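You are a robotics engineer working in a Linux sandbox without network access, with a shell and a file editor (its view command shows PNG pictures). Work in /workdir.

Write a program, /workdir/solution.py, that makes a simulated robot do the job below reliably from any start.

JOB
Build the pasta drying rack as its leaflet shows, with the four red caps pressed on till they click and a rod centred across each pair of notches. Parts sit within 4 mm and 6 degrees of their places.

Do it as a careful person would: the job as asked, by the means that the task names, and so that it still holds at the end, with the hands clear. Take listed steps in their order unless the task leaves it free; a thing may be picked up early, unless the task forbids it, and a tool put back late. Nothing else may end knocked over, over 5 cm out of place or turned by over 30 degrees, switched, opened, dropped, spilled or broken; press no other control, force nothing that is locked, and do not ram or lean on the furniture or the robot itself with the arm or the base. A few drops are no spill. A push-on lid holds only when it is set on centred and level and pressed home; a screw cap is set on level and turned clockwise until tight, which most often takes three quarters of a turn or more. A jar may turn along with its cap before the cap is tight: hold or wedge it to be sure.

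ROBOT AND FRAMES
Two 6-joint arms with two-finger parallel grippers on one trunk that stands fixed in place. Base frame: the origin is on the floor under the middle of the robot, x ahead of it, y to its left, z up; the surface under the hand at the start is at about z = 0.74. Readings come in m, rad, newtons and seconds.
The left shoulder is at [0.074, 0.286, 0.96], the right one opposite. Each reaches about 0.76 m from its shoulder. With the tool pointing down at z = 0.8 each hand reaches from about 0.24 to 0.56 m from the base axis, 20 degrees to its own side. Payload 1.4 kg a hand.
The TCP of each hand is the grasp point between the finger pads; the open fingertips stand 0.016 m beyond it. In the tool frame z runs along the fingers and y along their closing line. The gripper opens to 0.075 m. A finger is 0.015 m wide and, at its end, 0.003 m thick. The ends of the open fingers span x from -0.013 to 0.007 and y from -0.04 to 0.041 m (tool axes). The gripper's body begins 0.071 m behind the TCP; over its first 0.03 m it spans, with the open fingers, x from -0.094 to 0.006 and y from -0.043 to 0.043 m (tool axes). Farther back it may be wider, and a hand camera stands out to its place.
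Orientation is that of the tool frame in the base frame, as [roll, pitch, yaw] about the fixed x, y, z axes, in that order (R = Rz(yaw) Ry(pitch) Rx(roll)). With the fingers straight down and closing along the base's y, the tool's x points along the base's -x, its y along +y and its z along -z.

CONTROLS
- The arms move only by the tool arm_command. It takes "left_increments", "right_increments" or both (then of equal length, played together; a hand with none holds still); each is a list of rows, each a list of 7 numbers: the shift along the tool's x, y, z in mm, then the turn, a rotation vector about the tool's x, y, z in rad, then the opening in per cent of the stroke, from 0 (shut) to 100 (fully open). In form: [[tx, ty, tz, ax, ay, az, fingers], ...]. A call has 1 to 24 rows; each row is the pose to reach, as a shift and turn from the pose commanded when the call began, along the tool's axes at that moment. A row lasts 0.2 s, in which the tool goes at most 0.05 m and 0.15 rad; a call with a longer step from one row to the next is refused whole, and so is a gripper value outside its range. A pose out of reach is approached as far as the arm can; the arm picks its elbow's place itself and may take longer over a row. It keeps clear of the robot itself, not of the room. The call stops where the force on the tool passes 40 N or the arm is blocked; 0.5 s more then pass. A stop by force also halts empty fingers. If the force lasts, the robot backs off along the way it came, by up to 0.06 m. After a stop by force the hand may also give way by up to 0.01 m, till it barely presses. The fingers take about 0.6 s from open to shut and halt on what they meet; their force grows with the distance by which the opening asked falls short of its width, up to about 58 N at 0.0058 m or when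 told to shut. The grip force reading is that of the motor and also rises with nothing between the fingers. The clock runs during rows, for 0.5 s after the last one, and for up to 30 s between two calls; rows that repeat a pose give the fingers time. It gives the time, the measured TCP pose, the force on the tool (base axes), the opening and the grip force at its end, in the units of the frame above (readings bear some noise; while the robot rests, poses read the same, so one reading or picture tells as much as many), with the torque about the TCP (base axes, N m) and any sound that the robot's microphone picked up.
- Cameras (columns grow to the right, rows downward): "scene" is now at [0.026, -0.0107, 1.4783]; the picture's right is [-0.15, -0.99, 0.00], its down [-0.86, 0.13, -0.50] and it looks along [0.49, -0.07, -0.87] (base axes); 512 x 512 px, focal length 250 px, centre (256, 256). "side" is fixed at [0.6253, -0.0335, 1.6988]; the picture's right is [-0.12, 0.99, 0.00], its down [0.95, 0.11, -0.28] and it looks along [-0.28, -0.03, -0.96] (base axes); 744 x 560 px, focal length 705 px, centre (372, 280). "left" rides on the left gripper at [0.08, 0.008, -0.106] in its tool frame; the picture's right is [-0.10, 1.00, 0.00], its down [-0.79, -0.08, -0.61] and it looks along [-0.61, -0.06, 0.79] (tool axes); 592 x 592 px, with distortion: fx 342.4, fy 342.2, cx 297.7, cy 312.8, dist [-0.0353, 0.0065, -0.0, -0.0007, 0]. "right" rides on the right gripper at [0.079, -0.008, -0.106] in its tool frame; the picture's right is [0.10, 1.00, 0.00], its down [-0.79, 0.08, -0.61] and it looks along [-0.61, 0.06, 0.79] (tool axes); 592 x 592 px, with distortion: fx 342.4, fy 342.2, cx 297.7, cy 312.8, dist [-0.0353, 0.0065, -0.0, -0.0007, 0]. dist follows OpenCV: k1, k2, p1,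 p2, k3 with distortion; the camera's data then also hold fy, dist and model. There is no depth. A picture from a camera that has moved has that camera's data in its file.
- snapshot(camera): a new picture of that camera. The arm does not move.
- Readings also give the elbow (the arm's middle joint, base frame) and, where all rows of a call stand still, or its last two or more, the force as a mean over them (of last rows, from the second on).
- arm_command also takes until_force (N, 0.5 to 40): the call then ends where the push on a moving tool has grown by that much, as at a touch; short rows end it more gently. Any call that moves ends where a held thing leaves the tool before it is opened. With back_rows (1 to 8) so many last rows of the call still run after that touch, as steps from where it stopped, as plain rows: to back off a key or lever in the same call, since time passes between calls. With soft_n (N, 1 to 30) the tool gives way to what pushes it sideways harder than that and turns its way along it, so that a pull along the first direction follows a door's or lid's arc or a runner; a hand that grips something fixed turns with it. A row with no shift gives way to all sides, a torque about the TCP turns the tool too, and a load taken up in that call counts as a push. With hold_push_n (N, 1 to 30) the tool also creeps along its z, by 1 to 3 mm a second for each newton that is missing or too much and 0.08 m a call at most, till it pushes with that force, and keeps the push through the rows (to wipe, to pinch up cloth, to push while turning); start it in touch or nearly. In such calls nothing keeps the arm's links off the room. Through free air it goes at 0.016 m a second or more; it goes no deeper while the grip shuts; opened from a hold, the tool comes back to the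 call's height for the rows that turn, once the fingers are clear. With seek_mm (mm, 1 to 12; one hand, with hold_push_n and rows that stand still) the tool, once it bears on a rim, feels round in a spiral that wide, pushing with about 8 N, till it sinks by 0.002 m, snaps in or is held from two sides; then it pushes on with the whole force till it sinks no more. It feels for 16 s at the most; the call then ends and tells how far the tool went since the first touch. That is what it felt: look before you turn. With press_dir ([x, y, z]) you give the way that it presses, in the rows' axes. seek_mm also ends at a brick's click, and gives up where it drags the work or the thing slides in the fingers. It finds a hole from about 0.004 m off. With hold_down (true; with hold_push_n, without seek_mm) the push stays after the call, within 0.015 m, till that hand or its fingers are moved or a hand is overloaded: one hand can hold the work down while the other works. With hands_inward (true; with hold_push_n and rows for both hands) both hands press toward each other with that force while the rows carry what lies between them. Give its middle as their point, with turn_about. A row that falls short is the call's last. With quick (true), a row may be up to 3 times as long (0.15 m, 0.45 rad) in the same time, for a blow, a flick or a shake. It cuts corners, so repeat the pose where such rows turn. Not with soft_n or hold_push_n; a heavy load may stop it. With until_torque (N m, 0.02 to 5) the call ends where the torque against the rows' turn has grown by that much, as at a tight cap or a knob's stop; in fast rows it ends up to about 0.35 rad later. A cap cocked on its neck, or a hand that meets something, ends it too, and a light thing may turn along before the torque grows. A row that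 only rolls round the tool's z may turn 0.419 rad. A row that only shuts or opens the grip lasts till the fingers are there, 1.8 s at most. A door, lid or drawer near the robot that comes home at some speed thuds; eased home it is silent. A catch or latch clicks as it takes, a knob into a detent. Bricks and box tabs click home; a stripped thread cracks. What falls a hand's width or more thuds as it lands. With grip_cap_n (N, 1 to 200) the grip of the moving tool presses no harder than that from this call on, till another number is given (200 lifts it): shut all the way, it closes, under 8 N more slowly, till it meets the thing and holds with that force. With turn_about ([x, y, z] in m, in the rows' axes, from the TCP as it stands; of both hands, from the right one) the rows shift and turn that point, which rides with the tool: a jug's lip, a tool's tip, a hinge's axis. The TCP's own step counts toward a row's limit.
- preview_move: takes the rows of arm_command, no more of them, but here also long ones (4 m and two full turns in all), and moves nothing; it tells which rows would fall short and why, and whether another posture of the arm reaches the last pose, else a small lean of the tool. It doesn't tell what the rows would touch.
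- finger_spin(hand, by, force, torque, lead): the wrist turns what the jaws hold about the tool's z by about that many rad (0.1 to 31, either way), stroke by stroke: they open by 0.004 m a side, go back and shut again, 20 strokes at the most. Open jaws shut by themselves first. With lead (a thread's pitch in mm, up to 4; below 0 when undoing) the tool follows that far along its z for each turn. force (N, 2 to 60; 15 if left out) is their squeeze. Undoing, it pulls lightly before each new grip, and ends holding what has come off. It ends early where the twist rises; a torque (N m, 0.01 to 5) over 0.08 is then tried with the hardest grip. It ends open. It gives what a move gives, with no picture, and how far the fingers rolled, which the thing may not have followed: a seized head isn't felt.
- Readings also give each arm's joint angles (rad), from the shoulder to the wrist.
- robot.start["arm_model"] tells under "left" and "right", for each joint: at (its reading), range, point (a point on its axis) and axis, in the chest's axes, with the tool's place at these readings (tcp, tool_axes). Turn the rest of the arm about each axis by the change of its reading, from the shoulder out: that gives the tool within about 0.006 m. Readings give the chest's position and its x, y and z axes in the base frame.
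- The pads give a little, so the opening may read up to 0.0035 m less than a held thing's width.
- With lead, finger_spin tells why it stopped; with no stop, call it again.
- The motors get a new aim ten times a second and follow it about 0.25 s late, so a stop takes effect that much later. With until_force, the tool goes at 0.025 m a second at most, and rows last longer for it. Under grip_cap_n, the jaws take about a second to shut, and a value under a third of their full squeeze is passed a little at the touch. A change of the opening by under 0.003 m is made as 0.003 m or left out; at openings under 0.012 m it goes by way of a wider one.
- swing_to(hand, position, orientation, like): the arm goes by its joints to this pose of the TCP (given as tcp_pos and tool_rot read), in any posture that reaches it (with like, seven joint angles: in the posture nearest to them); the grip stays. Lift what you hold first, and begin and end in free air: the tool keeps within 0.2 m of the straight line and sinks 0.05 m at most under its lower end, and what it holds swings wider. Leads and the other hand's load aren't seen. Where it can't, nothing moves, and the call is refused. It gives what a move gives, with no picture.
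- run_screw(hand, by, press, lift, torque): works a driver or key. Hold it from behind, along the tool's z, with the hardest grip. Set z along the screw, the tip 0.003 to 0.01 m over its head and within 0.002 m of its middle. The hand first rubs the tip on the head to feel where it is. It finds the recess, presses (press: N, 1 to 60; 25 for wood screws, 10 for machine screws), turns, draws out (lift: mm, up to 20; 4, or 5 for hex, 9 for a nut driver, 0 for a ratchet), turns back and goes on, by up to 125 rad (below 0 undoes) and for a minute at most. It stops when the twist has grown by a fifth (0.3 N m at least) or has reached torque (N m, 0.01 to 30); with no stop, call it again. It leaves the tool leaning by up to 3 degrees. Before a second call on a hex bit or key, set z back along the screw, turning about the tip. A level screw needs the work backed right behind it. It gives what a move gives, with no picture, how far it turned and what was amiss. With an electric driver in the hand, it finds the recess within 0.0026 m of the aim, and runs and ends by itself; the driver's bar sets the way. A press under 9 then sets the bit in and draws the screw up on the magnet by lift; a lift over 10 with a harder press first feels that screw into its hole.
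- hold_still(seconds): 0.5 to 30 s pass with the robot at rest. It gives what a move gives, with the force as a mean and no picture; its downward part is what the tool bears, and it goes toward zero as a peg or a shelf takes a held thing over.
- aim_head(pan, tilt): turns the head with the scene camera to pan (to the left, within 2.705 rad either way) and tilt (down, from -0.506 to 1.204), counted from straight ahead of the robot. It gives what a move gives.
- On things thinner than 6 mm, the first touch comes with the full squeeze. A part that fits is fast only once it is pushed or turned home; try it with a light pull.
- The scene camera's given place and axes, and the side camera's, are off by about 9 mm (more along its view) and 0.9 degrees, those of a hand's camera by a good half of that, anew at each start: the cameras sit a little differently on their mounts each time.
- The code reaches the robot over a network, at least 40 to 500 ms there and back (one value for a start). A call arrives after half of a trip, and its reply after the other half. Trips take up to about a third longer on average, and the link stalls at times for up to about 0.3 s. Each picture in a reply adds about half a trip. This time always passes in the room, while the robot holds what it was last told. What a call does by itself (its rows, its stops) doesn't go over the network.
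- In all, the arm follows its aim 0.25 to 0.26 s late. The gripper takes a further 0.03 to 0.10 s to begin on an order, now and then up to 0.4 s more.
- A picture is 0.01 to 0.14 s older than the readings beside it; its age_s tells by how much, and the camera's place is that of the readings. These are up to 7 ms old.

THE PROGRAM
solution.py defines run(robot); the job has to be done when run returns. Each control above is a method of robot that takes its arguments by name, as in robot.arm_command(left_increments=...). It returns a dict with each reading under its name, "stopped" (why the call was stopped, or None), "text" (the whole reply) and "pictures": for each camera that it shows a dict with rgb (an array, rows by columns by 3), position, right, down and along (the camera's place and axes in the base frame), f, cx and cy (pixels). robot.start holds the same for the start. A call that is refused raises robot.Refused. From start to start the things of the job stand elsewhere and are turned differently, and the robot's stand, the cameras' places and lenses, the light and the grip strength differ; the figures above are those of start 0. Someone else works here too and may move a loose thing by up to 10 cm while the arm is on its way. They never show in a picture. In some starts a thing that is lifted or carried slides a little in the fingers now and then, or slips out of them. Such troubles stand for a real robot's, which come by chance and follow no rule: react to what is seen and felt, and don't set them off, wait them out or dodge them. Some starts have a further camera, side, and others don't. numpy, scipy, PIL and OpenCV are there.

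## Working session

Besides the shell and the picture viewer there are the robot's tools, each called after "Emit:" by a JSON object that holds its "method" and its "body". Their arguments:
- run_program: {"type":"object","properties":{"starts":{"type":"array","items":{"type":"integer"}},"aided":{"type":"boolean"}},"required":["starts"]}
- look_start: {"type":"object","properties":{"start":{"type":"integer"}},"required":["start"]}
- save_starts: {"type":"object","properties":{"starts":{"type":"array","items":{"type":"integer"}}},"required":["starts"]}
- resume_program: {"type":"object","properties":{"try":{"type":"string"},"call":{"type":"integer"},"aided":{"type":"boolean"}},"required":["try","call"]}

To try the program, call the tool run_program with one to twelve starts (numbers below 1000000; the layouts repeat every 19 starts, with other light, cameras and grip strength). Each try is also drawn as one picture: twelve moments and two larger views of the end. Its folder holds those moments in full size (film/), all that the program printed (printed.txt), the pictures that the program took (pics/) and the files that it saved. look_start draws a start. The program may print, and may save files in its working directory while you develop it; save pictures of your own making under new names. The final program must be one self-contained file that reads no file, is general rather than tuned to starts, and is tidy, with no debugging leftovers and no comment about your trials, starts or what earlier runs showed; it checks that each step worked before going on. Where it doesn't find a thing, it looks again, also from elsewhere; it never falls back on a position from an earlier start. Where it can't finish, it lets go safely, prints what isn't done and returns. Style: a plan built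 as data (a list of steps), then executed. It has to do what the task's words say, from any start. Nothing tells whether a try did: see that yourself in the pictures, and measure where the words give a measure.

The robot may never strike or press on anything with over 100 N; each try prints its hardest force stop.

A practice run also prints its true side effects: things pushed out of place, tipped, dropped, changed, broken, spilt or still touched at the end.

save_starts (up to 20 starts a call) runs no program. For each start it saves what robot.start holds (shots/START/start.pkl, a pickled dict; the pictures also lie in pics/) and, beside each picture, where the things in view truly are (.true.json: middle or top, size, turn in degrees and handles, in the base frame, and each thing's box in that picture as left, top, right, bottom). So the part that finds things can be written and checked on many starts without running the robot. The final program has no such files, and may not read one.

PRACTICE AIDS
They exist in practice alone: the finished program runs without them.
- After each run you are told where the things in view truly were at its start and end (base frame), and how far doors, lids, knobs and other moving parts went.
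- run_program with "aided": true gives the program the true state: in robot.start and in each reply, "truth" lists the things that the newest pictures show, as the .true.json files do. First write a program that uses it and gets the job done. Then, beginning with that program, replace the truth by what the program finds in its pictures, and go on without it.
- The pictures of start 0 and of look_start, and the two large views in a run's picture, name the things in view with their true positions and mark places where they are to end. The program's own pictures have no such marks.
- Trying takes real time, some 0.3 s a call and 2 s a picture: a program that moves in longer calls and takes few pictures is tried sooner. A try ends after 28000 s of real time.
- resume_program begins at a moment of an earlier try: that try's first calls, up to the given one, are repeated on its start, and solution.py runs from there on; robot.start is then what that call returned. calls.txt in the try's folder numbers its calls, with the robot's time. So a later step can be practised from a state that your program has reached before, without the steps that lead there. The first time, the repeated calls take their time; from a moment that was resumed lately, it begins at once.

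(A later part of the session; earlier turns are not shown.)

```bash
cd /workdir && cat src/a_geom.py src/b_shapes.py src/c_belief.py
```

```text
"""Builds the pasta drying rack: posts into the base, rails onto the posts, caps onto the pins, rods into the notches.

The hand cameras find the parts. One Kalman filter holds the parts' poses together with the errors of the arms'
readings, so every move is aimed by what was last seen, and every step is checked in a new picture.
"""
import itertools
from collections import namedtuple
from functools import cached_property

import cv2
import numpy as np
from scipy import ndimage
from scipy.sparse.csgraph import dijkstra
from scipy.spatial import ConvexHull

# ---------------------------------------------------------------- poses

UP = np.array([0.0, 0.0, 1.0])


def unit(v):
    return v / np.maximum(np.linalg.norm(v, axis=-1, keepdims=True), 1e-12)


def skew(v):
    return np.array([[0, -v[2], v[1]], [v[2], 0, -v[0]], [-v[1], v[0], 0]])


def shift(x=0.0, y=0.0, z=0.0):
    pose = np.eye(4)
    pose[:3, 3] = x, y, z
    return pose


def turn(axis, angle):
    """Rotation about the x (0), y (1) or z (2) axis."""
    pose, i, j = np.eye(4), (axis + 1) % 3, (axis + 2) % 3
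    pose[i, i] = pose[j, j] = np.cos(angle)
    pose[j, i] = np.sin(angle)
    pose[i, j] = -pose[j, i]
    return pose


def twist(v):
    """The pose with shift v[:3] and rotation vector v[3:]."""
    pose = shift(*v[:3])
    pose[:3, :3] = cv2.Rodrigues(np.array(v[3:], float))[0]
    return pose


def untwist(pose):
    r = pose[:3, :3]
    axis = np.array([r[2, 1] - r[1, 2], r[0, 2] - r[2, 0], r[1, 0] - r[0, 1]]) / 2
    return np.r_[pose[:3, 3], unit(axis) * np.arctan2(np.linalg.norm(axis), (np.trace(r) - 1) / 2)]


def inverse(pose):
    out = np.eye(4)
    out[:3, :3] = pose[:3, :3].T
    out[:3, 3] = -pose[:3, 3] @ pose[:3, :3]
    return out


def carry(pose, points):
    return np.asarray(points) @ pose[:3, :3].T + pose[:3, 3]


def adjoint(pose):
    """Takes a small motion given in a frame's own axes to the same motion about the world's origin."""
    out = np.zeros((6, 6))
    out[:3, :3] = out[3:, 3:] = pose[:3, :3]
    out[:3, 3:] = skew(pose[:3, 3]) @ pose[:3, :3]
    return out


def from_reading(position, angles):
    return shift(*position) @ turn(2, angles[2]) @ turn(1, angles[1]) @ turn(0, angles[0])


def to_angles(pose):
    return [np.arctan2(pose[2, 1], pose[2, 2]), -np.arcsin(pose[2, 0]), np.arctan2(pose[1, 0], pose[0, 0])]


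def heading(v):
    return np.arctan2(v[1], v[0])


def hand_pose(position, yaw, tilt):
    """The tool at a position, facing yaw, its fingers tilted forward from straight down."""
    return shift(*position) @ turn(2, yaw) @ turn(1, np.pi - tilt)


# ---------------------------------------------------------------- arm kinematics

SIDE = {'left': -1, 'right': 1}
JOINT_RANGE = np.array([[-2.58, 3.0], [-1.535, 2.059], [0.035, 3.054], [-1.535, 1.535], [0.035, 3.106],
                        [-2.059, 2.059]])
SHOULDER_OFFSET, UPPER_ARM, FOREARM, FOREARM_OFFSET, WRIST_DROP = 0.02, 0.264, 0.245, 0.06, 0.074
WRIST_TO_TCP = np.array([0.044, 0.0, 0.1663])


def arm_root(hand):
    return shift(0.06, -0.3 * SIDE[hand], 0.96)


def links(hand, q):
    """The frames after each of the six joints, then the tool's."""
    side = SIDE[hand]
    steps = [turn(2, side * q[0]),
             shift(x=SHOULDER_OFFSET) @ turn(1, q[1]),
             shift(z=UPPER_ARM) @ turn(1, q[2] - np.pi / 2),
             shift(FOREARM, 0, FOREARM_OFFSET) @ turn(1, q[3] - np.pi / 2),
             shift(z=-WRIST_DROP) @ turn(0, side * (np.pi / 2 - q[4])),
             turn(2, -side * q[5]),
             turn(1, np.pi) @ shift(*WRIST_TO_TCP)]
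    return list(itertools.accumulate(steps, np.matmul, initial=arm_root(hand)))[1:]


def joint_motions(hand, frames):
    """One column a joint: the motion about the world's origin that a turn of it gives."""
    side = SIDE[hand]
    axes = np.array([sign * frame[:3, k] for frame, k, sign in
                     zip(frames, (2, 1, 1, 1, 0, 2), (side, 1, 1, 1, -side, -side))])
    return np.vstack([np.cross([frame[:3, 3] for frame in frames[:6]], axes).T, axes.T])


def point_motions(hand, q, point):
    """How a point that rides with the tool moves with each joint."""
    motions = joint_motions(hand, links(hand, q))
    return motions[:3] - skew(point) @ motions[3:]


def joints_for(hand, pose):
    """The joint angles for a tool pose, elbow up, or None beyond reach."""
    side = SIDE[hand]
    wrist = carry(pose, -WRIST_TO_TCP) - arm_root(hand)[:3, 3]
    azimuth = heading(wrist)
    m = turn(2, -azimuth) @ pose @ turn(1, np.pi)
    pitch, lean, roll = np.arctan2(m[0, 2], m[2, 2]), -np.arcsin(np.clip(m[1, 2], -1, 1)), np.arctan2(m[1, 0], m[1, 1])
    out = np.hypot(*wrist[:2]) - SHOULDER_OFFSET + WRIST_DROP * np.sin(pitch)
    up = wrist[2] + WRIST_DROP * np.cos(pitch)
    lower = np.hypot(FOREARM, FOREARM_OFFSET)
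    cosine = (out ** 2 + up ** 2 - UPPER_ARM ** 2 - lower ** 2) / (2 * UPPER_ARM * lower)
    if abs(cosine) >= 1:
        return None
    bend = np.arccos(cosine)
    q1 = np.arctan2(out, up) - np.arctan2(lower * np.sin(bend), UPPER_ARM + lower * cosine)
    q2 = bend + np.arctan2(FOREARM_OFFSET, FOREARM)
    return np.array([side * azimuth, q1, q2, pitch - q1 - q2 + np.pi, np.pi / 2 - side * lean, -side * roll])


def joint_room(q):
    """How far the joints are from their limits and the elbow from being stretched out."""
    if q is None:
        return -1.0
    return min((q - JOINT_RANGE[:, 0]).min(), (JOINT_RANGE[:, 1] - q).min(), (q[2] - 0.5) / 2)


# ---------------------------------------------------------------- shapes

TAN, BROWN, RED, BRIGHT, OTHER = range(5)


class Solid:
    """A convex piece: corners for its outline, face planes for rays and gaps, and points on its skin."""

    def __init__(self, corners, every=1, spacing=0.007):
        self.corners = np.array(corners, float)
        hull = ConvexHull(self.corners[::every])
        self.planes = np.unique(hull.equations.round(6), axis=0)
        skin = []
        for a, b, c in hull.points[hull.simplices]:
            n = int(max(np.linalg.norm(b - a), np.linalg.norm(c - a), np.linalg.norm(c - b)) / spacing) + 1
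            u, v = np.nonzero(np.add.outer(np.arange(n + 1), np.arange(n + 1)) <= n)
            skin.append(a + np.outer(u / n, b - a) + np.outer(v / n, c - a))
        skin = np.vstack(skin)
        skin = skin[np.argsort(-np.linalg.norm(skin - skin.mean(0), axis=1))]
        self.skin = skin[np.unique(np.floor(skin / spacing), axis=0, return_index=True)[1]]


class Shape:
    """A thing of one colour, made of convex pieces, with round holes (x, y, z, radius) in its top."""

    def __init__(self, colour, solids, holes=()):
        self.colour, self.solids, self.holes = colour, solids, holes
        self.planes = np.vstack([solid.planes for solid in solids])
        self.starts = np.cumsum([0] + [len(solid.planes) for solid in solids[:-1]])
        self.skin = np.vstack([solid.skin for solid in solids])


def box(xs, ys, zs, spacing=0.007):
    return Solid(list(itertools.product(xs, ys, zs)), spacing=spacing)


def circle(radius, z=0.0, n=48):
    angles = np.arange(n) * 2 * np.pi / n
    return np.c_[radius * np.cos(angles), radius * np.sin(angles), np.full(n, z)]


def lathe(*profile, centre=(0, 0, 0), spacing=0.007):
    """A turned piece with (radius, z) along its profile."""
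    return Solid(np.vstack([circle(radius, z) for radius, z in profile]) + centre, 4, spacing)


def tube(radius, low, high):
    return lathe(*[(radius, z) for z in np.linspace(low, high, 5)])


# The base's origin is the middle of its top, a post's its lower shoulder, a rail's and a cap's the middle of the
# underside, a rod's its middle. Posts, caps and rods have their axis along z, rails and the base their length along y.
TABLE_Z = 0.74
BASE_HEIGHT, HOLE_X, HOLE_Y = 0.028, 0.052, 0.110
TENON, POST_BODY, PIN = 0.021, 0.150, 0.034
POST_RADIUS, PIN_RADIUS = 0.009, 0.004
RAIL_HEIGHT, NOTCH_FLOOR, NOTCH_PITCH, NOTCH_WIDTH, CHAMFER = 0.022, 0.011, 0.033, 0.0134, 0.0015
NOTCHES = NOTCH_PITCH * (np.arange(6) - 2.5)
CAP_RADIUS, CAP_HEIGHT = 0.0109, 0.0205
ROD_RADIUS, ROD_LENGTH = 0.006, 0.19
CORNERS = [(x * HOLE_X, y * HOLE_Y) for x, y in ((1, 1), (1, -1), (-1, 1), (-1, -1))]


def tooth(low, high):
    """The stretch of a rail between two notches, or between a notch and the rail's end."""
    tops = [y if abs(y) > HOLE_Y else y + inward * CHAMFER for y, inward in ((low, 1), (high, -1))]
    section = [(y, z) for y in (low, high) for z in (0.0, RAIL_HEIGHT - CHAMFER)] + [(y, RAIL_HEIGHT) for y in tops]
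    return Solid([(x, y, z) for x in (-0.01, 0.01) for y, z in section])


def rail_solids():
    walls = np.r_[-0.122, np.add.outer(NOTCHES, [-NOTCH_WIDTH / 2, NOTCH_WIDTH / 2]).ravel(), 0.122]
    return [box((-0.01, 0.01), (-0.122, 0.122), (0, NOTCH_FLOOR))] + [tooth(*ends) for ends in walls.reshape(-1, 2)]


BASE = Shape(BROWN, [box((-0.07, 0.07), (-0.128, 0.128), (-BASE_HEIGHT, 0), 0.03)],
             [(x, y, 0.0, 0.006) for x, y in CORNERS])
POST = Shape(TAN, [tube(POST_RADIUS, 0, POST_BODY),
                   lathe((0.0045, -TENON), (0.0059, -TENON + 0.002), (0.0059, 0)),
                   lathe((PIN_RADIUS, POST_BODY), (PIN_RADIUS, POST_BODY + PIN - 0.003), (0.002, POST_BODY + PIN))])
RAIL = Shape(BROWN, rail_solids(), [(0.0, y, RAIL_HEIGHT, 0.0044) for y in (-HOLE_Y, HOLE_Y)])
CAP = Shape(RED, [lathe((CAP_RADIUS, 0), (CAP_RADIUS, 0.016), (0.0096, 0.0192), (0.006, 0.0202), (0.002, CAP_HEIGHT))])
ROD = Shape(TAN, [tube(ROD_RADIUS, -ROD_LENGTH / 2, ROD_LENGTH / 2)])

# A finger in the tool's axes, its inner face at y = 0: (z, x of its far edge, thickness) from the tip back.
FINGER_SECTIONS = [(0.016, -0.005, 0.003), (-0.0105, -0.026, 0.0075), (-0.03, -0.05, 0.0155), (-0.042, -0.094, 0.021),
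                   (-0.068, -0.094, 0.026)]
FINGER_TIPS = np.array([[0.0065, -0.039, 0.016], [0.0065, 0.039, 0.016]])
STROKE = 0.075


def finger(side):
    pieces = zip(FINGER_SECTIONS, FINGER_SECTIONS[1:])
    return Shape(OTHER, [Solid([(x, side * y, z) for z, far, thick in ends for x in (far, 0.007) for y in (0, thick)],
                               spacing=0.005 if ends[0][0] > 0 else 0.01) for ends in pieces])


FINGERS = {side: finger(side) for side in (-1, 1)}
PALM = Shape(OTHER, [box((-0.1, 0.007), (-0.043, 0.043), (-0.095, -0.062), 0.012),
                     lathe((0.031, -0.2), (0.031, -0.095), centre=(-0.044, 0, 0), spacing=0.02)])
CAMERA = Shape(OTHER, [Solid(carry(shift(0.087, 0, -0.115) @ turn(1, -0.66),
                                   list(itertools.product((-0.013, 0.013), (-0.022, 0.022), (-0.013, 0.013))))),
                       box((-0.02, 0.07), (-0.012, 0.012), (-0.122, -0.106), 0.012)])
WRIST = Shape(OTHER, [box((-0.035, 0.09), (-0.035, 0.035), (-0.108, 0.035), 0.025)])
LOWER_ARM = Shape(OTHER, [box((-0.03, FOREARM), (-0.035, 0.035), (0.0, 0.095), 0.03)])
UPPER_LINK = Shape(OTHER, [box((-0.04, 0.04), (-0.04, 0.04), (0, UPPER_ARM), 1.0)])
SIGHT_LINE = np.linspace([0.07, 0, -0.09], [0.04, 0, -0.04], 8)
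TABLE = Shape(OTHER, [box((0, 1.2), (-1, 1), (0.6, TABLE_Z), 1.0)])
TRUNK = Shape(OTHER, [box((-0.08, 0.178), (-0.46, 0.46), (0.79, 0.86), 1.0)])
NECK = Shape(OTHER, [lathe((0.05, 0.86), (0.05, 1.5), spacing=1.0)])
PEDESTAL = Shape(OTHER, [lathe((0.06, -0.1), (0.06, 0.04), spacing=1.0)])
# The room that the leaflet takes where it leans behind the base, and the two bars of the rods' cradle.
LEAFLET = Shape(OTHER, [Solid([(x, y, z) for y in (-0.2, 0.3) for x, z in ((0.19, 0), (0.36, 0.3), (0.36, 0))], 1, 1.0)])
CRADLE = Shape(OTHER, [box((x - 0.006, x + 0.006), (-0.08, 0.08), (0, 0.017), 1.0) for x in (-0.06, 0.06)])


def arm_pieces(hand, q, opening, tool=None):
    """The shapes of a hand and its lower arm, each with its pose."""
    frames = links(hand, q)
    tool = frames[-1] if tool is None else tool
    return [(FINGERS[side], tool @ shift(y=side * opening / 2)) for side in FINGERS] + [
        (PALM, tool), (CAMERA, tool), (WRIST, frames[3]), (LOWER_ARM, frames[2])]


class Scene:
    """Shapes at their poses, to cast rays at and to measure gaps to."""

    def __init__(self, pieces):
        self.pieces = pieces
        self.colours = np.array([shape.colour for shape, _ in pieces] + [OTHER])

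    @cached_property
    def boxes(self):
        skins = [carry(pose, shape.skin) for shape, pose in self.pieces]
        return np.array([skin.min(0) for skin in skins]), np.array([skin.max(0) for skin in skins])

    def hit(self, rays):
        """For each ray from the origin the number of the piece that it meets first (-1 for none), and how far off."""
        first, distance = np.full(len(rays), -1), np.full(len(rays), np.inf)
        for number, (shape, pose) in enumerate(self.pieces):
            planes = (shape.planes @ inverse(pose)).astype(np.float32)
            slope = planes[:, :3] @ rays.T.astype(np.float32) + 1e-12
            reach = -planes[:, 3:] / slope
            enter = np.maximum.reduceat(np.where(slope < 0, reach, -np.inf), shape.starts)
            leave = np.minimum.reduceat(np.where(slope > 0, reach, np.inf), shape.starts)
            enter = np.where((enter < leave) & (enter > 0), enter, np.inf).min(0)
            first, distance = np.where(enter < distance, number, first), np.minimum(enter, distance)
        return first, distance

    def gap(self, points, enough=0.03):
        """The least distance of the points from the pieces, if it is less than enough."""
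        lows, highs = self.boxes
        for k in np.nonzero((lows < points.max(0) + enough).all(1) & (highs > points.min(0) - enough).all(1))[0]:
            reach = max(enough, 0.0)
            near = points[((points > lows[k] - reach) & (points < highs[k] + reach)).all(1)]
            if len(near):
                shape, pose = self.pieces[k]
                planes = shape.planes @ inverse(pose)
                enough = min(enough, np.maximum.reduceat(planes[:, :3] @ near.T + planes[:, 3:], shape.starts).min())
        return enough


# ---------------------------------------------------------------- the estimate

def covariance(sigma):
    """From standard deviations, or from a matrix whose columns are the independent errors."""
    return np.diag(np.square(sigma)) if np.ndim(sigma) == 1 else sigma @ sigma.T


class Belief:
    """A Kalman filter over blocks of unknowns."""

    def __init__(self):
        self.mean, self.cov = np.zeros(0), np.zeros((0, 0))

    def save(self):
        return self.mean.copy(), self.cov.copy()

    def restore(self, saved):
        self.mean, self.cov = (array.copy() for array in saved)

    def block(self, sigma):
        """Adds unknowns of mean zero and gives their indices."""
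        index = len(self.mean) + np.arange(len(sigma))
        self.mean, self.cov = np.pad(self.mean, (0, len(sigma))), np.pad(self.cov, (0, len(sigma)))
        self.cov[index, index] = np.square(sigma)
        return index

    def remake(self, index, source, sigma):
        """Lets a block's error be a linear function of the present errors (rows of source), plus new noise."""
        cross = source @ self.cov
        self.cov[index, :], self.cov[:, index] = cross, cross.T
        self.cov[np.ix_(index, index)] = cross @ source.T + covariance(sigma)

    def fade(self, index, keep, sigma):
        """Keeps a share of what is known of a block, and adds new noise."""
        self.mean[index] *= keep
        self.remake(index, np.eye(len(self.mean))[index] * np.reshape(keep, (-1, 1)), sigma)

    def observe(self, misfit, rounds=3):
        """Takes in measurements: misfit() gives their errors in standard deviations, and the errors' derivatives."""
        prior = self.mean.copy()
        for _ in range(rounds):
            error, slope = misfit()
            cross = self.cov @ slope.T
            gain = np.linalg.solve(slope @ cross + np.eye(len(error)), cross.T).T
            self.mean = prior + gain @ (slope @ (self.mean - prior) - error)
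        self.cov -= gain @ cross.T
        self.cov = (self.cov + self.cov.T) / 2

    def tie(self, first, point, second, target, sigma):
        """States that a point of one frame lies at a point of another, within sigma along the other's axes."""
        def misfit():
            (a, slope_a), (b, slope_b) = first.linearised(), second.linearised()
            at = carry(a, point)
            slope = b[:3, :3].T @ np.c_[np.eye(3), -skew(at)] @ (slope_a - slope_b)
            return (carry(inverse(b), at) - target) / sigma, slope / np.reshape(sigma, (3, 1))
        self.observe(misfit, 2)


class Frame:
    """A pose, known more or less well, relative to a parent frame or to the world."""

    def __init__(self, belief, parent, local, sigma):
        self.belief, self.index = belief, belief.block(np.zeros(6))
        self.put(parent, local, sigma)

    def put(self, parent, local, sigma):
        """Starts afresh from this guess."""
        self.parent, self.anchor = parent, local
        self.belief.fade(self.index, 0.0, sigma)

    def loosen(self, sigma):
        self.belief.fade(self.index, 1.0, sigma)

    def hand_over(self, parent, sigma):
        """Stays where it is, but goes with another parent from now on."""
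        pose, slope = self.linearised()
        above, slope_above = parent.linearised() if parent else (np.eye(4), 0.0)
        self.parent, self.anchor = parent, inverse(above) @ pose
        self.belief.mean[self.index] = 0
        self.belief.remake(self.index, adjoint(inverse(pose)) @ (slope - slope_above), sigma)

    @property
    def local(self):
        return self.anchor @ twist(self.belief.mean[self.index])

    @property
    def pose(self):
        return self.parent.pose @ self.local if self.parent else self.local

    def linearised(self):
        """The pose, and how it moves about the world's origin with each unknown."""
        above, slope = self.parent.linearised() if self.parent else (np.eye(4), np.zeros((6, len(self.belief.mean))))
        pose = above @ self.local
        slope[:, self.index] += adjoint(pose)
        return pose, slope


JOINT_PLAY = np.array([0.0025, 0.0015, 0.0015, 0.0015, 0.0015, 0.0015])
MID_POSTURE = np.array([0.5, 0.4, 1.4, 1.0, 1.57, 0.3])


class Stance:
    """Where a tool truly is at given joint readings. The joints have offsets, scale errors and play."""

    def __init__(self, belief, hand, q, errors=None):
        self.belief, self.hand, self.q = belief, hand, q
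        self.errors = errors or (Frame(belief, None, arm_root(hand), [0.004, 0.004, 0.004, 0.015, 0.025, 0.002]),
                                 belief.block(np.full(6, 0.04)), belief.block(np.full(6, 0.015)))
        self.play = belief.block(JOINT_PLAY)

    def move_to(self, q):
        keep = np.exp(-np.abs(q - self.q) / 0.02 - np.abs(q - self.q).max() / 0.3)
        self.belief.fade(self.play, keep, JOINT_PLAY * np.sqrt(1 - keep ** 2))
        self.q = q

    def true_joints(self, q):
        _, offset, scale = self.errors
        mean = self.belief.mean
        return q + mean[offset] + mean[scale] * (q - MID_POSTURE) + mean[self.play]

    def pose_at(self, q):
        return self.errors[0].pose @ inverse(arm_root(self.hand)) @ links(self.hand, self.true_joints(q))[-1]

    def readings_for(self, pose):
        """The joint readings at which the tool truly has this pose, or None beyond reach."""
        true = joints_for(self.hand, arm_root(self.hand) @ inverse(self.errors[0].pose) @ pose)
        if true is None:
            return None
        return MID_POSTURE + (true - self.true_joints(MID_POSTURE)) / (1 + self.belief.mean[self.errors[2]])

    @property
    def pose(self):
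        return self.pose_at(self.q)

    def linearised(self):
        root, offset, scale = self.errors
        pose, slope = root.linearised()
        lean = pose @ inverse(arm_root(self.hand))
        frames = links(self.hand, self.true_joints(self.q))
        motions = adjoint(lean) @ joint_motions(self.hand, frames)
        slope[:, offset] = slope[:, self.play] = motions
        slope[:, scale] = motions * (self.q - MID_POSTURE)
        return lean @ frames[-1], slope
```

```bash
cd /workdir && cat src/d_view.py src/e_world.py
```

```text
# ---------------------------------------------------------------- pictures

Outline = namedtuple('Outline', 'points normals channels')
Fit = namedtuple('Fit', 'step information matched share outline')


def ramp(value, low, high):
    return np.clip((value - low) / (high - low), 0, 1)


def sample(image, pixels, how=cv2.INTER_LINEAR):
    """The image at a two-dimensional array of pixel positions."""
    return cv2.remap(image, pixels.astype(np.float32), None, how, borderMode=cv2.BORDER_REPLICATE)


def chroma(rgb):
    logs = np.log(cv2.GaussianBlur(rgb.astype(np.float32), (0, 0), 0.9) + 2)
    return logs[..., 0] - logs[..., 1], logs[..., 1] - logs[..., 2], logs.mean(-1)


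def colour_cast(rgb):
    """The chroma of the commonest near-grey in a picture of the table."""
    u, v, light = chroma(rgb)
    lit = light > np.percentile(light, 55)
    counts, us, vs = np.histogram2d(u[lit], v[lit], 50, [(-0.25, 0.25)] * 2)
    i, j = np.unravel_index(ndimage.gaussian_filter(counts, 1.5).argmax(), counts.shape)
    return us[i:i + 2].mean(), vs[j:j + 2].mean()


def camera_pose(picture):
    u, _, v = np.linalg.svd(np.array([picture['right'], picture['down'], picture['along']]).T)
    pose = shift(*picture['position'])
    pose[:3, :3] = u @ v
    return pose


class View:
    """A hand camera's picture, with maps of the parts' colours, and the stance that it was taken from."""

    def __init__(self, picture, cast, stance, mount, opening):
        self.picture, self.stance, self.mount, self.opening = picture, stance, mount, opening
        self.rgb = picture['rgb'].astype(np.float32)
        self.size = np.array(self.rgb.shape[1::-1])
        self.focal = np.array([picture['f'], picture.get('fy', picture['f'])])
        self.centre = np.array([picture['cx'], picture['cy']]) - 0.5
        self.dist = picture.get('dist', np.zeros(5))
        u, v, light = chroma(self.rgb)
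        u, v = u - cast[0], v - cast[1]
        tan, red = ramp(v - 1.45 * u, -0.16, -0.09), ramp(u - 1.5 * v, 0.15, 0.35)
        wood = ramp(u + v, 0.15, 0.4) * ramp(u, 0.06, 0.14) * (1 - red)
        self.plain = (1 - ramp(np.hypot(u, v), 0.1, 0.2)).astype(np.float32)
        self.maps = np.array([wood * tan, wood * (1 - tan), red, light / 0.7], np.float32)

    @property
    def pose(self):
        return self.stance.pose @ self.mount.local

    def linearised(self):
        tool, slope = self.stance.linearised()
        pose = tool @ self.mount.local
        slope[:, self.mount.index] += adjoint(pose)
        return pose, slope

    def distort(self, flat):
        x, y = flat[..., 0], flat[..., 1]
        k1, k2, p1, p2, k3 = self.dist
        r = np.minimum(x * x + y * y, 3.0)
        gain = 1 + r * (k1 + r * (k2 + r * k3))
        return np.stack([x * gain + 2 * p1 * x * y + p2 * (r + 2 * x * x),
                         y * gain + p1 * (r + 2 * y * y) + 2 * p2 * x * y], -1)

    def pixels(self, points):
        """Where points, given in the camera's axes, fall in the picture."""
        return self.distort(points[..., :2] / np.maximum(points[..., 2:], 1e-3)) * self.focal + self.centre

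    def rays(self, pixels):
        """The directions of pixels, in the camera's axes."""
        flat = seen = (pixels - self.centre) / self.focal
        for _ in range(5):
            flat = flat + seen - self.distort(flat)
        return unit(np.c_[flat, np.ones(len(flat))])

    def inside(self, pixels, border=4):
        return ((pixels >= border) & (pixels < self.size - border - 1)).all(-1)

    def pixel_motions(self, relative, points):
        """The pixels of a thing's points, and how they move with a small motion of the thing in its own axes."""
        pixels = self.pixels(carry(relative, points))
        moved = [self.pixels(carry(relative @ twist(step), points)) for step in np.eye(6) * 1e-5]
        return pixels, (np.stack(moved, -1) - pixels[..., None]) / 1e-5

    def fingertips(self):
        """The pixels of the two open fingers' tips, in a picture whose background is light throughout."""
        light, tips = self.maps[BRIGHT], []
        tool = inverse(self.mount.local)
        for tip in FINGER_TIPS:
            x, y = self.pixels(carry(tool, tip)).astype(int)
            patch = np.exp(0.7 * light[y - 45:y + 70, x - 70:x + 70])
            dark = patch < (np.percentile(patch, 3) + np.percentile(patch, 50)) / 2
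            labels = ndimage.label(dark)[0]
            rows, columns = np.nonzero(labels == np.bincount(labels[dark]).argmax())
            tips.append([x - 70 + columns[rows < rows.min() + 3].mean(), y - 45 + rows.min() - 1.0])
        return np.array(tips)

    def holes(self):
        """The middles of the dark ellipses in brown wood."""
        red = cv2.GaussianBlur(self.rgb[..., 0], (0, 0), 0.7)
        around = cv2.morphologyEx(red, cv2.MORPH_CLOSE, cv2.getStructuringElement(cv2.MORPH_ELLIPSE, (31, 31)))
        labels, found, ring = ndimage.label(red < 0.55 * around)[0], [], circle(1, n=24)[:, :2]
        for number, window in enumerate(ndimage.find_objects(labels), 1):
            rows, columns = np.nonzero(ndimage.binary_fill_holes(labels[window] == number))
            if not 10 < len(rows) < 900:
                continue
            spots = np.c_[columns + window[1].start, rows + window[0].start]
            spread, axes = np.linalg.eigh(np.cov(spots.T) + np.eye(2) / 12)
            radii, middle = 2 * np.sqrt(spread), spots.mean(0)
            wood = middle + ring * (1.15 * radii + 2) @ axes.T
            if (len(rows) > 0.85 * np.pi * radii.prod() and radii[1] < 3.5 * radii[0] and self.inside(wood, 0).all()
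                    and np.mean(sample(self.maps[BROWN], wood[None]) > 0.3) > 0.85):
                normals = unit(ring / radii @ axes.T)
                rim = middle + ring * radii @ axes.T
                rim += normals * self.edges(rim, normals)[0][:, None]
                found.append(cv2.fitEllipse(rim.astype(np.float32))[0])
        return np.array(found).reshape(-1, 2)

    def edges(self, pixels, normals):
        """Along each normal, the offset of the nearest clear change of colour, and its steepness."""
        steps, across = np.arange(-4, 4.1, 0.5), normals[:, ::-1] * [1, -1]
        line = pixels[:, None] + normals[:, None] * steps[:, None]
        profile = sum(sample(self.rgb, line + k * across[:, None], cv2.INTER_CUBIC) for k in (-1, 0, 1)) / 3
        steep, steps = np.linalg.norm(profile[:, 2:] - profile[:, :-2], axis=2), steps[2:-2]
        before, here, after = steep[:, :-2], steep[:, 1:-1], steep[:, 2:]
        peaks = here * ((here >= before) & (here > after))
        best = np.arange(len(pixels)), (peaks * np.exp(-steps ** 2 / 8)).argmax(1)
        curve = np.maximum(2 * here[best] - before[best] - after[best], 1e-6)
        return steps[best[1]] + np.clip(0.25 * (after[best] - before[best]) / curve, -0.25, 0.25), peaks[best]

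    def contrast(self, pixels, outline, reach):
        """How much more of the expected colour lies just inside an outline than just outside it."""
        def look(at):
            x, y = np.moveaxis(np.clip(np.rint(at).astype(int), 0, self.size - 1), -1, 0)
            return self.maps[outline.channels, y, x]
        return np.clip(look(pixels - reach * outline.normals) - look(pixels + reach * outline.normals), -1, 1)

    def shade(self, pixels, outline, reach):
        """How much darker it is inside an outline of brown wood, which may be black in the shade, than outside."""
        return -self.contrast(pixels, outline._replace(channels=BRIGHT), reach) * (outline.channels == BROWN)

    def parts_colours(self, pixels, outline):
        """Whether the colour changes across an outline as it should."""
        return (self.contrast(pixels, outline, 2) > 0.2) | (self.shade(pixels, outline, 2) > 0.6)

    def outline(self, shape, relative, others):
        """Points on the edges of a shape that should show clearly among other pieces, all in the camera's axes."""
        loops = [(circle(r, z) + [x, y, 0], BRIGHT) for x, y, z, r in shape.holes]
        loops += [(solid.corners, shape.colour) for solid in shape.solids]
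        points, normals, channels = [np.zeros((0, 3))], [np.zeros((0, 2))], []
        for corners, channel in loops:
            corners = corners[carry(relative, corners)[:, 2] > 0.02]
            if len(corners) < 3:
                continue
            seen = carry(relative, corners)
            flat = seen[:, :2] / seen[:, 2:]
            ring = cv2.convexHull(flat.astype(np.float32), returnPoints=False).ravel()
            ring = np.r_[ring, ring[0]]
            lengths = np.linalg.norm(np.diff(flat[ring], axis=0), axis=1) * self.focal[0]
            marks = np.r_[0, np.cumsum(np.minimum(np.minimum(lengths / 2, 4 + lengths / 10), 60))]
            at = np.arange(0.5, marks[-1] - 0.01)
            here, ahead = (np.stack([np.interp(at + d, marks, c) for c in corners[ring].T], 1) for d in (0, 0.01))
            along = self.pixels(carry(relative, ahead)) - self.pixels(carry(relative, here))
            points.append(here)
            normals.append(unit(along[:, ::-1] * [1, -1]) * (-1 if channel == BRIGHT else 1))
            channels += [channel] * len(at)
        points, normals, channels = np.vstack(points), np.vstack(normals), np.array(channels, int)
        pixels = self.pixels(carry(relative, points))
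        keep = self.inside(pixels)
        if not keep.any():
            return Outline(points[keep], normals[keep], channels[keep])
        points, normals, channels, pixels = points[keep], normals[keep], channels[keep], pixels[keep]
        scene, distance = Scene([(shape, relative)] + others), np.linalg.norm(carry(relative, points), axis=1)
        within, _ = scene.hit(self.rays(pixels - 2 * normals))
        beyond, depth = scene.hit(self.rays(pixels + 3 * normals))
        free = (scene.colours[beyond] != shape.colour) & (depth > distance - 0.012)
        keep = (within == 0) & np.where(channels == BRIGHT, beyond == 0, free)
        return Outline(points[keep], normals[keep], channels[keep])

    def fit(self, shape, relative, spread, others):
        """Fits a shape to the picture. Its pose may differ from relative by spread @ step, for a step of about unit
        size. Gives None where too little of it is in sight."""
        outline = self.outline(shape, relative, others)
        if len(outline.points) < 12:
            return None
        step = rough_step([(self, relative, outline)], spread)
        for _ in range(2):
            outline = self.outline(shape, relative @ twist(spread @ step), others)
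            if len(outline.points) < 12:
                return None
            pixels, motions = self.pixel_motions(relative @ twist(spread @ step), outline.points)
            offsets, steepness = self.edges(pixels, outline.normals)
            clear = (steepness > 2.5) & self.parts_colours(pixels + outline.normals * offsets[:, None], outline)
            slope = np.einsum('ni,nij->nj', outline.normals, motions) @ spread
            swell = 0.3 * np.c_[outline.channels == BRIGHT, outline.channels != BRIGHT]
            offsets, slope = offsets + slope @ step, np.c_[slope, swell]
            unknown, noise = np.r_[step, 0, 0], 0.2 * np.sqrt(max(1, clear.sum() / 15))
            for width in (3.0, 2.0, 1.5, 1.2, 1.2):
                weight = clear * np.maximum(1 - ((offsets - slope @ unknown) / width) ** 2, 0) ** 2 / noise ** 2
                normal = slope.T * weight @ slope + np.eye(8)
                unknown = np.linalg.solve(normal, slope.T * weight @ offsets)
            step = unknown[:6]
        matched = clear & (np.abs(offsets - slope @ unknown) < 0.8)
        return Fit(step, np.linalg.inv(np.linalg.inv(normal)[:6, :6]), matched.sum(), matched.mean(), outline)


def rough_step(sights, spread):
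    """The step at which a shape's outline best parts its colour from the surroundings, by a narrowing search. Each
    sight is a view with the shape's pose and outline in it."""
    probes, doubts = [], []
    for view, relative, outline in sights:
        outline = Outline(*(field[::len(field) * len(sights) // 160 + 1] for field in outline))
        pixels, motions = view.pixel_motions(relative, outline.points)
        probes.append((view, outline, pixels, motions @ spread))
        doubts += list(np.linalg.norm(np.einsum('ni,nij->nj', outline.normals, motions @ spread), axis=1))
    best, width, doubt, random = np.zeros((1, 6)), 1.6, np.percentile(doubts, 90), np.random.default_rng(0)
    while width * doubt > 0.7:
        steps = np.vstack([best, best[random.integers(len(best), size=900)] + width * random.normal(size=(900, 6))])
        score, reach = 0.0, np.clip(0.4 * width * doubt, 1.5, 5)
        for view, outline, pixels, motions in probes:
            moved = pixels + np.einsum('nij,hj->hni', motions, steps, optimize=True)
            score += (view.contrast(moved, outline, reach) + 0.6 * view.shade(moved, outline, reach)).sum(1)
        best, width = steps[np.argsort(0.004 * (steps ** 2).sum(1) - score / len(doubts))[:12]], width * 0.55
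    return best[0]

# ---------------------------------------------------------------- the parts and where they are

class Trouble(Exception):
    """A step did not work out."""


class Part(Frame):
    """A part of the rack. Its seat is the place in the rack that it has been put in, if any."""

    def __init__(self, belief, kind, local, sigma):
        super().__init__(belief, None, local, sigma)
        self.kind, self.shape, self.seat = kind, kind.shape, None


# How a kind of part lies about: its pose at x = y = yaw = 0, how far that may be off, and its footprint from above
# (the heights to look at, half its length along x and y, and the width of the free border round it), and how much of
# its outline must show for it to be believed.
Kind = namedtuple('Kind', 'name count shape rest sigma heights half border agreement')
BASES = Kind('base', 1, BASE, shift(z=TABLE_Z + BASE_HEIGHT), [0.006, 0.006, 2e-4, 0.001, 0.001, 0.04],
             [TABLE_Z + BASE_HEIGHT], (0.07, 0.128), 0.02, 0.55)
POSTS = Kind('post', 4, POST, shift(z=TABLE_Z + 0.006 + TENON), [0.004, 0.004, 0.001, 0.015, 0.015, 1e-4],
             TABLE_Z + np.linspace(0.05, 0.16, 5), (0.007, 0.007), 0.014, 0.5)
RODS = Kind('rod', 6, ROD, shift(z=TABLE_Z + 0.018) @ turn(1, np.pi / 2), [5e-4, 0.003, 0.006, 0.025, 0.002, 1e-4],
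            [TABLE_Z + 0.018], (0.095, 0.005), 0.012, 0.55)
RAILS = Kind('rail', 2, RAIL, shift(z=TABLE_Z), [0.004, 0.006, 2e-4, 0.001, 0.002, 0.025],
             [TABLE_Z + 0.008], (0.009, 0.122), 0.024, 0.6)
CAPS = Kind('cap', 4, CAP, shift(z=TABLE_Z), [0.004, 0.004, 2e-4, 0.002, 0.002, 1e-4],
            [TABLE_Z + 0.009], (0.008, 0.008), 0.016, 0.75)

CELL = 0.002
GRID = np.stack(np.meshgrid(np.arange(0.1, 0.8, CELL), np.arange(-0.56, 0.56, CELL), indexing='ij'), -1)


def footprint(kind, yaw):
    """A filter that answers with 1 to a part of this kind with nothing of its colour round it."""
    reach = int((np.hypot(*kind.half) + kind.border) / CELL) + 1
    spots = np.stack(np.meshgrid(*[np.arange(-reach, reach + 1) * CELL] * 2, indexing='ij'), -1)
    outside = (np.abs(spots @ turn(2, yaw)[:2, :2]) - kind.half).max(-1)
    inner, border = outside < 0, (outside > kind.border / 3) & (outside < kind.border)
    return (inner / inner.sum() - border / border.sum()).astype(np.float32)


class World:
    """The parts found so far, the other things to keep clear of, and the ways to keep track of them."""

    def __init__(self):
        self.belief, self.parts, self.seated, self.arms = Belief(), [], {}, {}
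        self.worktop, self.surveys = None, 0
        self.fixtures = [(shape, np.eye(4)) for shape in (TABLE, TRUNK, NECK)]
        self.fixtures += [(PEDESTAL, arm_root(hand)) for hand in SIDE]

    def all(self, kind):
        return [part for part in self.parts if part.kind is kind]

    @property
    def base(self):
        return self.all(BASES)[0]

    def pieces(self, without=()):
        return [(part.shape, part.pose) for part in self.parts if part not in without] + self.fixtures

    def surroundings(self, view, without=()):
        """All that may hide something in a view, in the camera's axes."""
        pieces = self.pieces(without)
        for arm in self.arms.values():
            stance, opening = (view.stance, view.opening) if arm.hand == view.stance.hand else (arm.stance, arm.opening)
            own = arm_pieces(arm.hand, stance.true_joints(stance.q), opening, stance.pose)
            pieces += [piece for piece in own if piece[0] is not CAMERA or stance is not view.stance]
        to_camera = inverse(view.pose)
        return [(shape, to_camera @ pose) for shape, pose in pieces]

    def try_fit(self, view, part):
        """Fits a part in a view. Also gives how the unknowns follow the fit."""
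        (camera, camera_slope), (pose, slope) = view.linearised(), part.linearised()
        slope = adjoint(inverse(pose)) @ (slope - camera_slope)
        cross = self.belief.cov @ slope.T
        spread = np.linalg.cholesky(slope @ cross + covariance(np.repeat([1e-4, 1e-3], 3)))
        fit = view.fit(part.shape, inverse(camera) @ pose, spread, self.surroundings(view, [part]))
        return fit, np.linalg.solve(spread, cross.T).T

    def take_in(self, view, parts):
        """Updates the estimate from how some parts show in a view, the clearest first. Gives the fits, by part."""
        if len(parts) > 1:
            fits = [(self.try_fit(view, part)[0], part) for part in parts]
            parts = [part for _, part in sorted(((fit.matched * fit.share ** 4, part) for fit, part in fits if fit),
                                                key=lambda pair: -pair[0])]
        fits = {}
        for part in parts:
            fit, gain = self.try_fit(view, part)
            if fit and fit.share > 0.5 and fit.step @ fit.step < 40:
                self.belief.mean += gain @ fit.step
                self.belief.cov -= gain @ (np.eye(6) - np.linalg.inv(fit.information)) @ gain.T
                fits[part] = fit
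            elif fit:
                fits[part] = fit._replace(matched=0, share=0.0)
        return fits

    def track(self, view, parts, *doubts):
        """Follows some parts in a view. Each doubt is a function that lets them have shifted; it is taken up where
        that explains the view better. Tells for each part that is in sight whether it is there."""
        before, best = self.belief.save(), None
        for doubt in (None, *doubts):
            self.belief.restore(before)
            if doubt:
                doubt()
            fits = self.take_in(view, parts)
            matched = sum(fit.matched for fit in fits.values())
            share = matched / max(sum(len(fit.outline.points) for fit in fits.values()), 1)
            note('   track', doubt is not None, round(share, 2), [(p.kind.name, f.matched, round(f.share, 2)) for p, f in fits.items()]) if VERBOSE else 0  #dev
            if not best or share > best[0] + 0.03 and matched > best[1] + 4:
                best = share, matched, fits, self.belief.save()
            if share > 0.88 and len(fits) > 1:
                break
        self.belief.restore(best[3])
        return {part: fit.matched > 0 for part, fit in best[2].items()}

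    # ------------------------------------------------------------ finding the parts

    def take_fingertips(self, view):
        """Corrects a camera's place on its hand by where the fingertips show."""
        seen = view.fingertips()

        def misfit():
            relative = inverse(view.mount.local)
            pixels, motions = view.pixel_motions(relative, FINGER_TIPS)
            slope = np.zeros((4, len(self.belief.mean)))
            slope[:, view.mount.index] = -motions.reshape(4, 6) @ adjoint(view.mount.local)
            return (pixels - seen).ravel() / 0.6, slope / 0.6
        self.belief.observe(misfit)

    @staticmethod
    def base_holes(view):
        """The pixels of the base's four holes in the order of CORNERS, and the base's pose, or None."""
        pixels, camera = view.holes(), view.pose
        rays = view.rays(pixels) @ camera[:3, :3].T
        spots = (camera[:3, 3] + rays * ((BASES.rest[2, 3] - camera[2, 3]) / rays[:, 2:]))[:, :2] @ [1, 1j]
        model, options = np.array(CORNERS) @ [1, 1j], []
        for first, second in itertools.permutations(range(len(spots)), 2):
            scale = (spots[first] - spots[second]) / (model[0] - model[1])
            order = np.abs(spots[first] + scale * (model - model[0])[:, None] - spots).argmin(1)
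            four = spots[order]
            scale = np.vdot(model, four) / np.vdot(model, model)
            error = np.abs(four.mean() + scale * model - four).max()
            if error < 0.018 and 0.7 < abs(scale) < 1.4 and scale.real > 0:
                mix = np.random.default_rng(0).dirichlet(np.ones(4), 100)
                if sample(view.maps[BROWN], (mix @ pixels[order])[None]).mean() > 0.65:
                    pose = shift(four.mean().real, four.mean().imag) @ turn(2, np.angle(scale)) @ BASES.rest
                    options.append((error, pixels[order], pose))
        return min(options, key=lambda option: option[0])[1:] if options else None

    def calibrate(self, sightings):
        """Finds the base and the arms' errors together, from views with the pixels of the base's holes."""
        points, trust = np.c_[CORNERS, np.zeros(4)], iter([1e3, 1e3, 20, 5, 2, 1, 1, 1])

        def misfit():
            errors, slopes, (pose, slope) = [], [], self.base.linearised()
            for view, seen in sightings:
                camera, camera_slope = view.linearised()
                pixels, motions = view.pixel_motions(inverse(camera) @ pose, points)
                errors.append((pixels - seen).ravel())
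                slopes.append(motions.reshape(8, 6) @ adjoint(inverse(pose)) @ (slope - camera_slope))
            errors = np.concatenate(errors)
            noise = 0.25 * np.hypot(1, errors / next(trust))
            return errors / noise, np.vstack(slopes) / noise[:, None]
        self.belief.observe(misfit, 7)
        return np.mean(np.abs(misfit()[0]) < 2.5) > 0.9

    def add_furniture(self):
        """Notes the block that the posts stand in, the rods' cradle and the leaflet."""
        feet = np.array([post.pose[:3, 3] for post in self.all(POSTS)])
        row = np.linalg.svd(feet - feet.mean(0))[2][0]
        block = box((-0.108, 0.108), (-0.022, 0.022), (TABLE_Z - POSTS.rest[2, 3], 0), 1.0)
        rods = np.median([rod.pose for rod in self.all(RODS)], 0)
        self.fixtures += [(Shape(OTHER, [block]), shift(*feet.mean(0)) @ turn(2, heading(row))),
                          (CRADLE, shift(*rods[:2, 3], TABLE_Z) @ turn(2, heading(rods[:, 2]))),
                          (LEAFLET, shift(*self.base.pose[:2, 3], TABLE_Z))]
        self.worktop = ConvexHull(np.vstack([carry(part.pose, part.shape.skin)[:, :2] for part in self.parts])).equations

    def from_above(self, views, colour, heights):
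        """For each cell of the table, how much of a colour the views show there that no known thing accounts for."""
        total, weight = np.zeros((2,) + GRID.shape[:2], np.float32)
        for view in views:
            coarse = np.stack(np.meshgrid(*[np.arange(2, n, 5) for n in view.size]), -1)
            scene = Scene(self.surroundings(view))
            first, depth = scene.hit(view.rays(coarse.reshape(-1, 2)))
            depth = np.where(scene.colours[first] == colour, 0, np.minimum(depth, 9)).astype(np.float32)
            depth = cv2.erode(depth.reshape(coarse.shape[:2]), np.ones((2, 2)))
            for z in heights:
                seen = carry(inverse(view.pose), np.dstack([GRID, np.full(GRID.shape[:2], z)]))
                pixels, distance = view.pixels(seen), np.linalg.norm(seen, axis=-1)
                free = sample(depth, (pixels - 2) / 5, cv2.INTER_NEAREST) > distance - 0.02
                share = free * view.inside(pixels) / distance ** 2
                total += share * sample(view.maps[colour], pixels)
                weight += share
        return total / (weight + 0.5 * len(heights))

    def candidates(self, views, kind):
        """Poses at which the views show something like an unknown part of this kind, the best first."""
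        seen = self.from_above(views, kind.shape.colour, kind.heights)
        yaws = np.radians(np.arange(-88, 91, 2)) if kind.half[0] != kind.half[1] else [0.0]
        best, best_yaw = np.full((2,) + seen.shape, -1.0)
        for yaw in yaws:
            score = cv2.filter2D(seen, -1, footprint(kind, yaw), borderType=cv2.BORDER_CONSTANT)
            best, best_yaw = np.maximum(best, score), np.where(score > best, yaw, best_yaw)
        found = []
        while best.max() > 0.3 and len(found) < kind.count + 4:
            cell = np.unravel_index(best.argmax(), best.shape)
            found.append(shift(*GRID[cell]) @ turn(2, best_yaw[cell]) @ kind.rest)
            offsets = np.abs((GRID - GRID[cell]) @ turn(2, best_yaw[cell])[:2, :2])
            best[(offsets < np.multiply(kind.half, 1.5) + 0.01).all(-1)] = -1
        return found

    def align(self, views, part):
        """Shifts a newly found part to where all the views together best show it."""
        sights, spread = [], np.diag(part.kind.sigma)
        for view in views:
            relative = inverse(view.pose) @ part.pose
            outline = view.outline(part.shape, relative, self.surroundings(view, [part]))
            sights += [(view, relative, outline)] if len(outline.points) else []
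        if sights:
            part.anchor = part.pose @ twist(spread @ rough_step(sights, spread))

    def agreement(self, views, part):
        """The share of a part's outline that the views bear out."""
        fits = [fit for fit, _ in (self.try_fit(view, part) for view in views) if fit]
        return sum(fit.matched for fit in fits) / max(sum(len(fit.outline.points) for fit in fits), 40)

    def discover(self, views, kind):
        """Adds the parts of a kind that the views show and that are not known yet. They are fitted together, as they
        hide each other, and afresh in each round, so that a wrong guess leaves no trace in the estimate."""
        wanted, known, good, wrong = kind.count - len(self.all(kind)), list(self.parts), [], []
        before = self.belief.save()
        for last in [False] * 8 + [True] if wanted else ():
            guesses = [pose for pose in ([] if last else self.candidates(views, kind))
                       if sum(np.linalg.norm(pose[:3, 3] - spot) < 0.008 for spot in wrong) < 2]
            poses = ([part.pose for part in good] + guesses)[:wanted]
            self.belief.restore(before)
            new = [Part(self.belief, kind, pose, np.multiply(kind.sigma, 0.5)) for pose in poses]
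            self.parts = known + new
            note(' raw', *[mm(part.pose[:2, 3]) for part in new]) if VERBOSE else 0  #dev
            for part in new[len(good):] * 2:
                self.align(views, part)
            note(' aligned', *[mm(part.pose[:2, 3]) for part in new]) if VERBOSE else 0  #dev
            for view, part in itertools.product(views, new):
                self.take_in(view, [part])
            shares = [self.agreement(views, part) for part in new]
            note(kind.name, *[(mm(part.pose[:2, 3]), round(float(share), 2)) for part, share in zip(new, shares)])  #dev
            settled, good = len(good) == len(new), [part for part, share in zip(new, shares) if share > kind.agreement]
            wrong += [pose[:3, 3] for pose, part in zip(poses, new) if part not in good]
            self.parts = known + good
            if settled or len(good) == wanted:
                return
```

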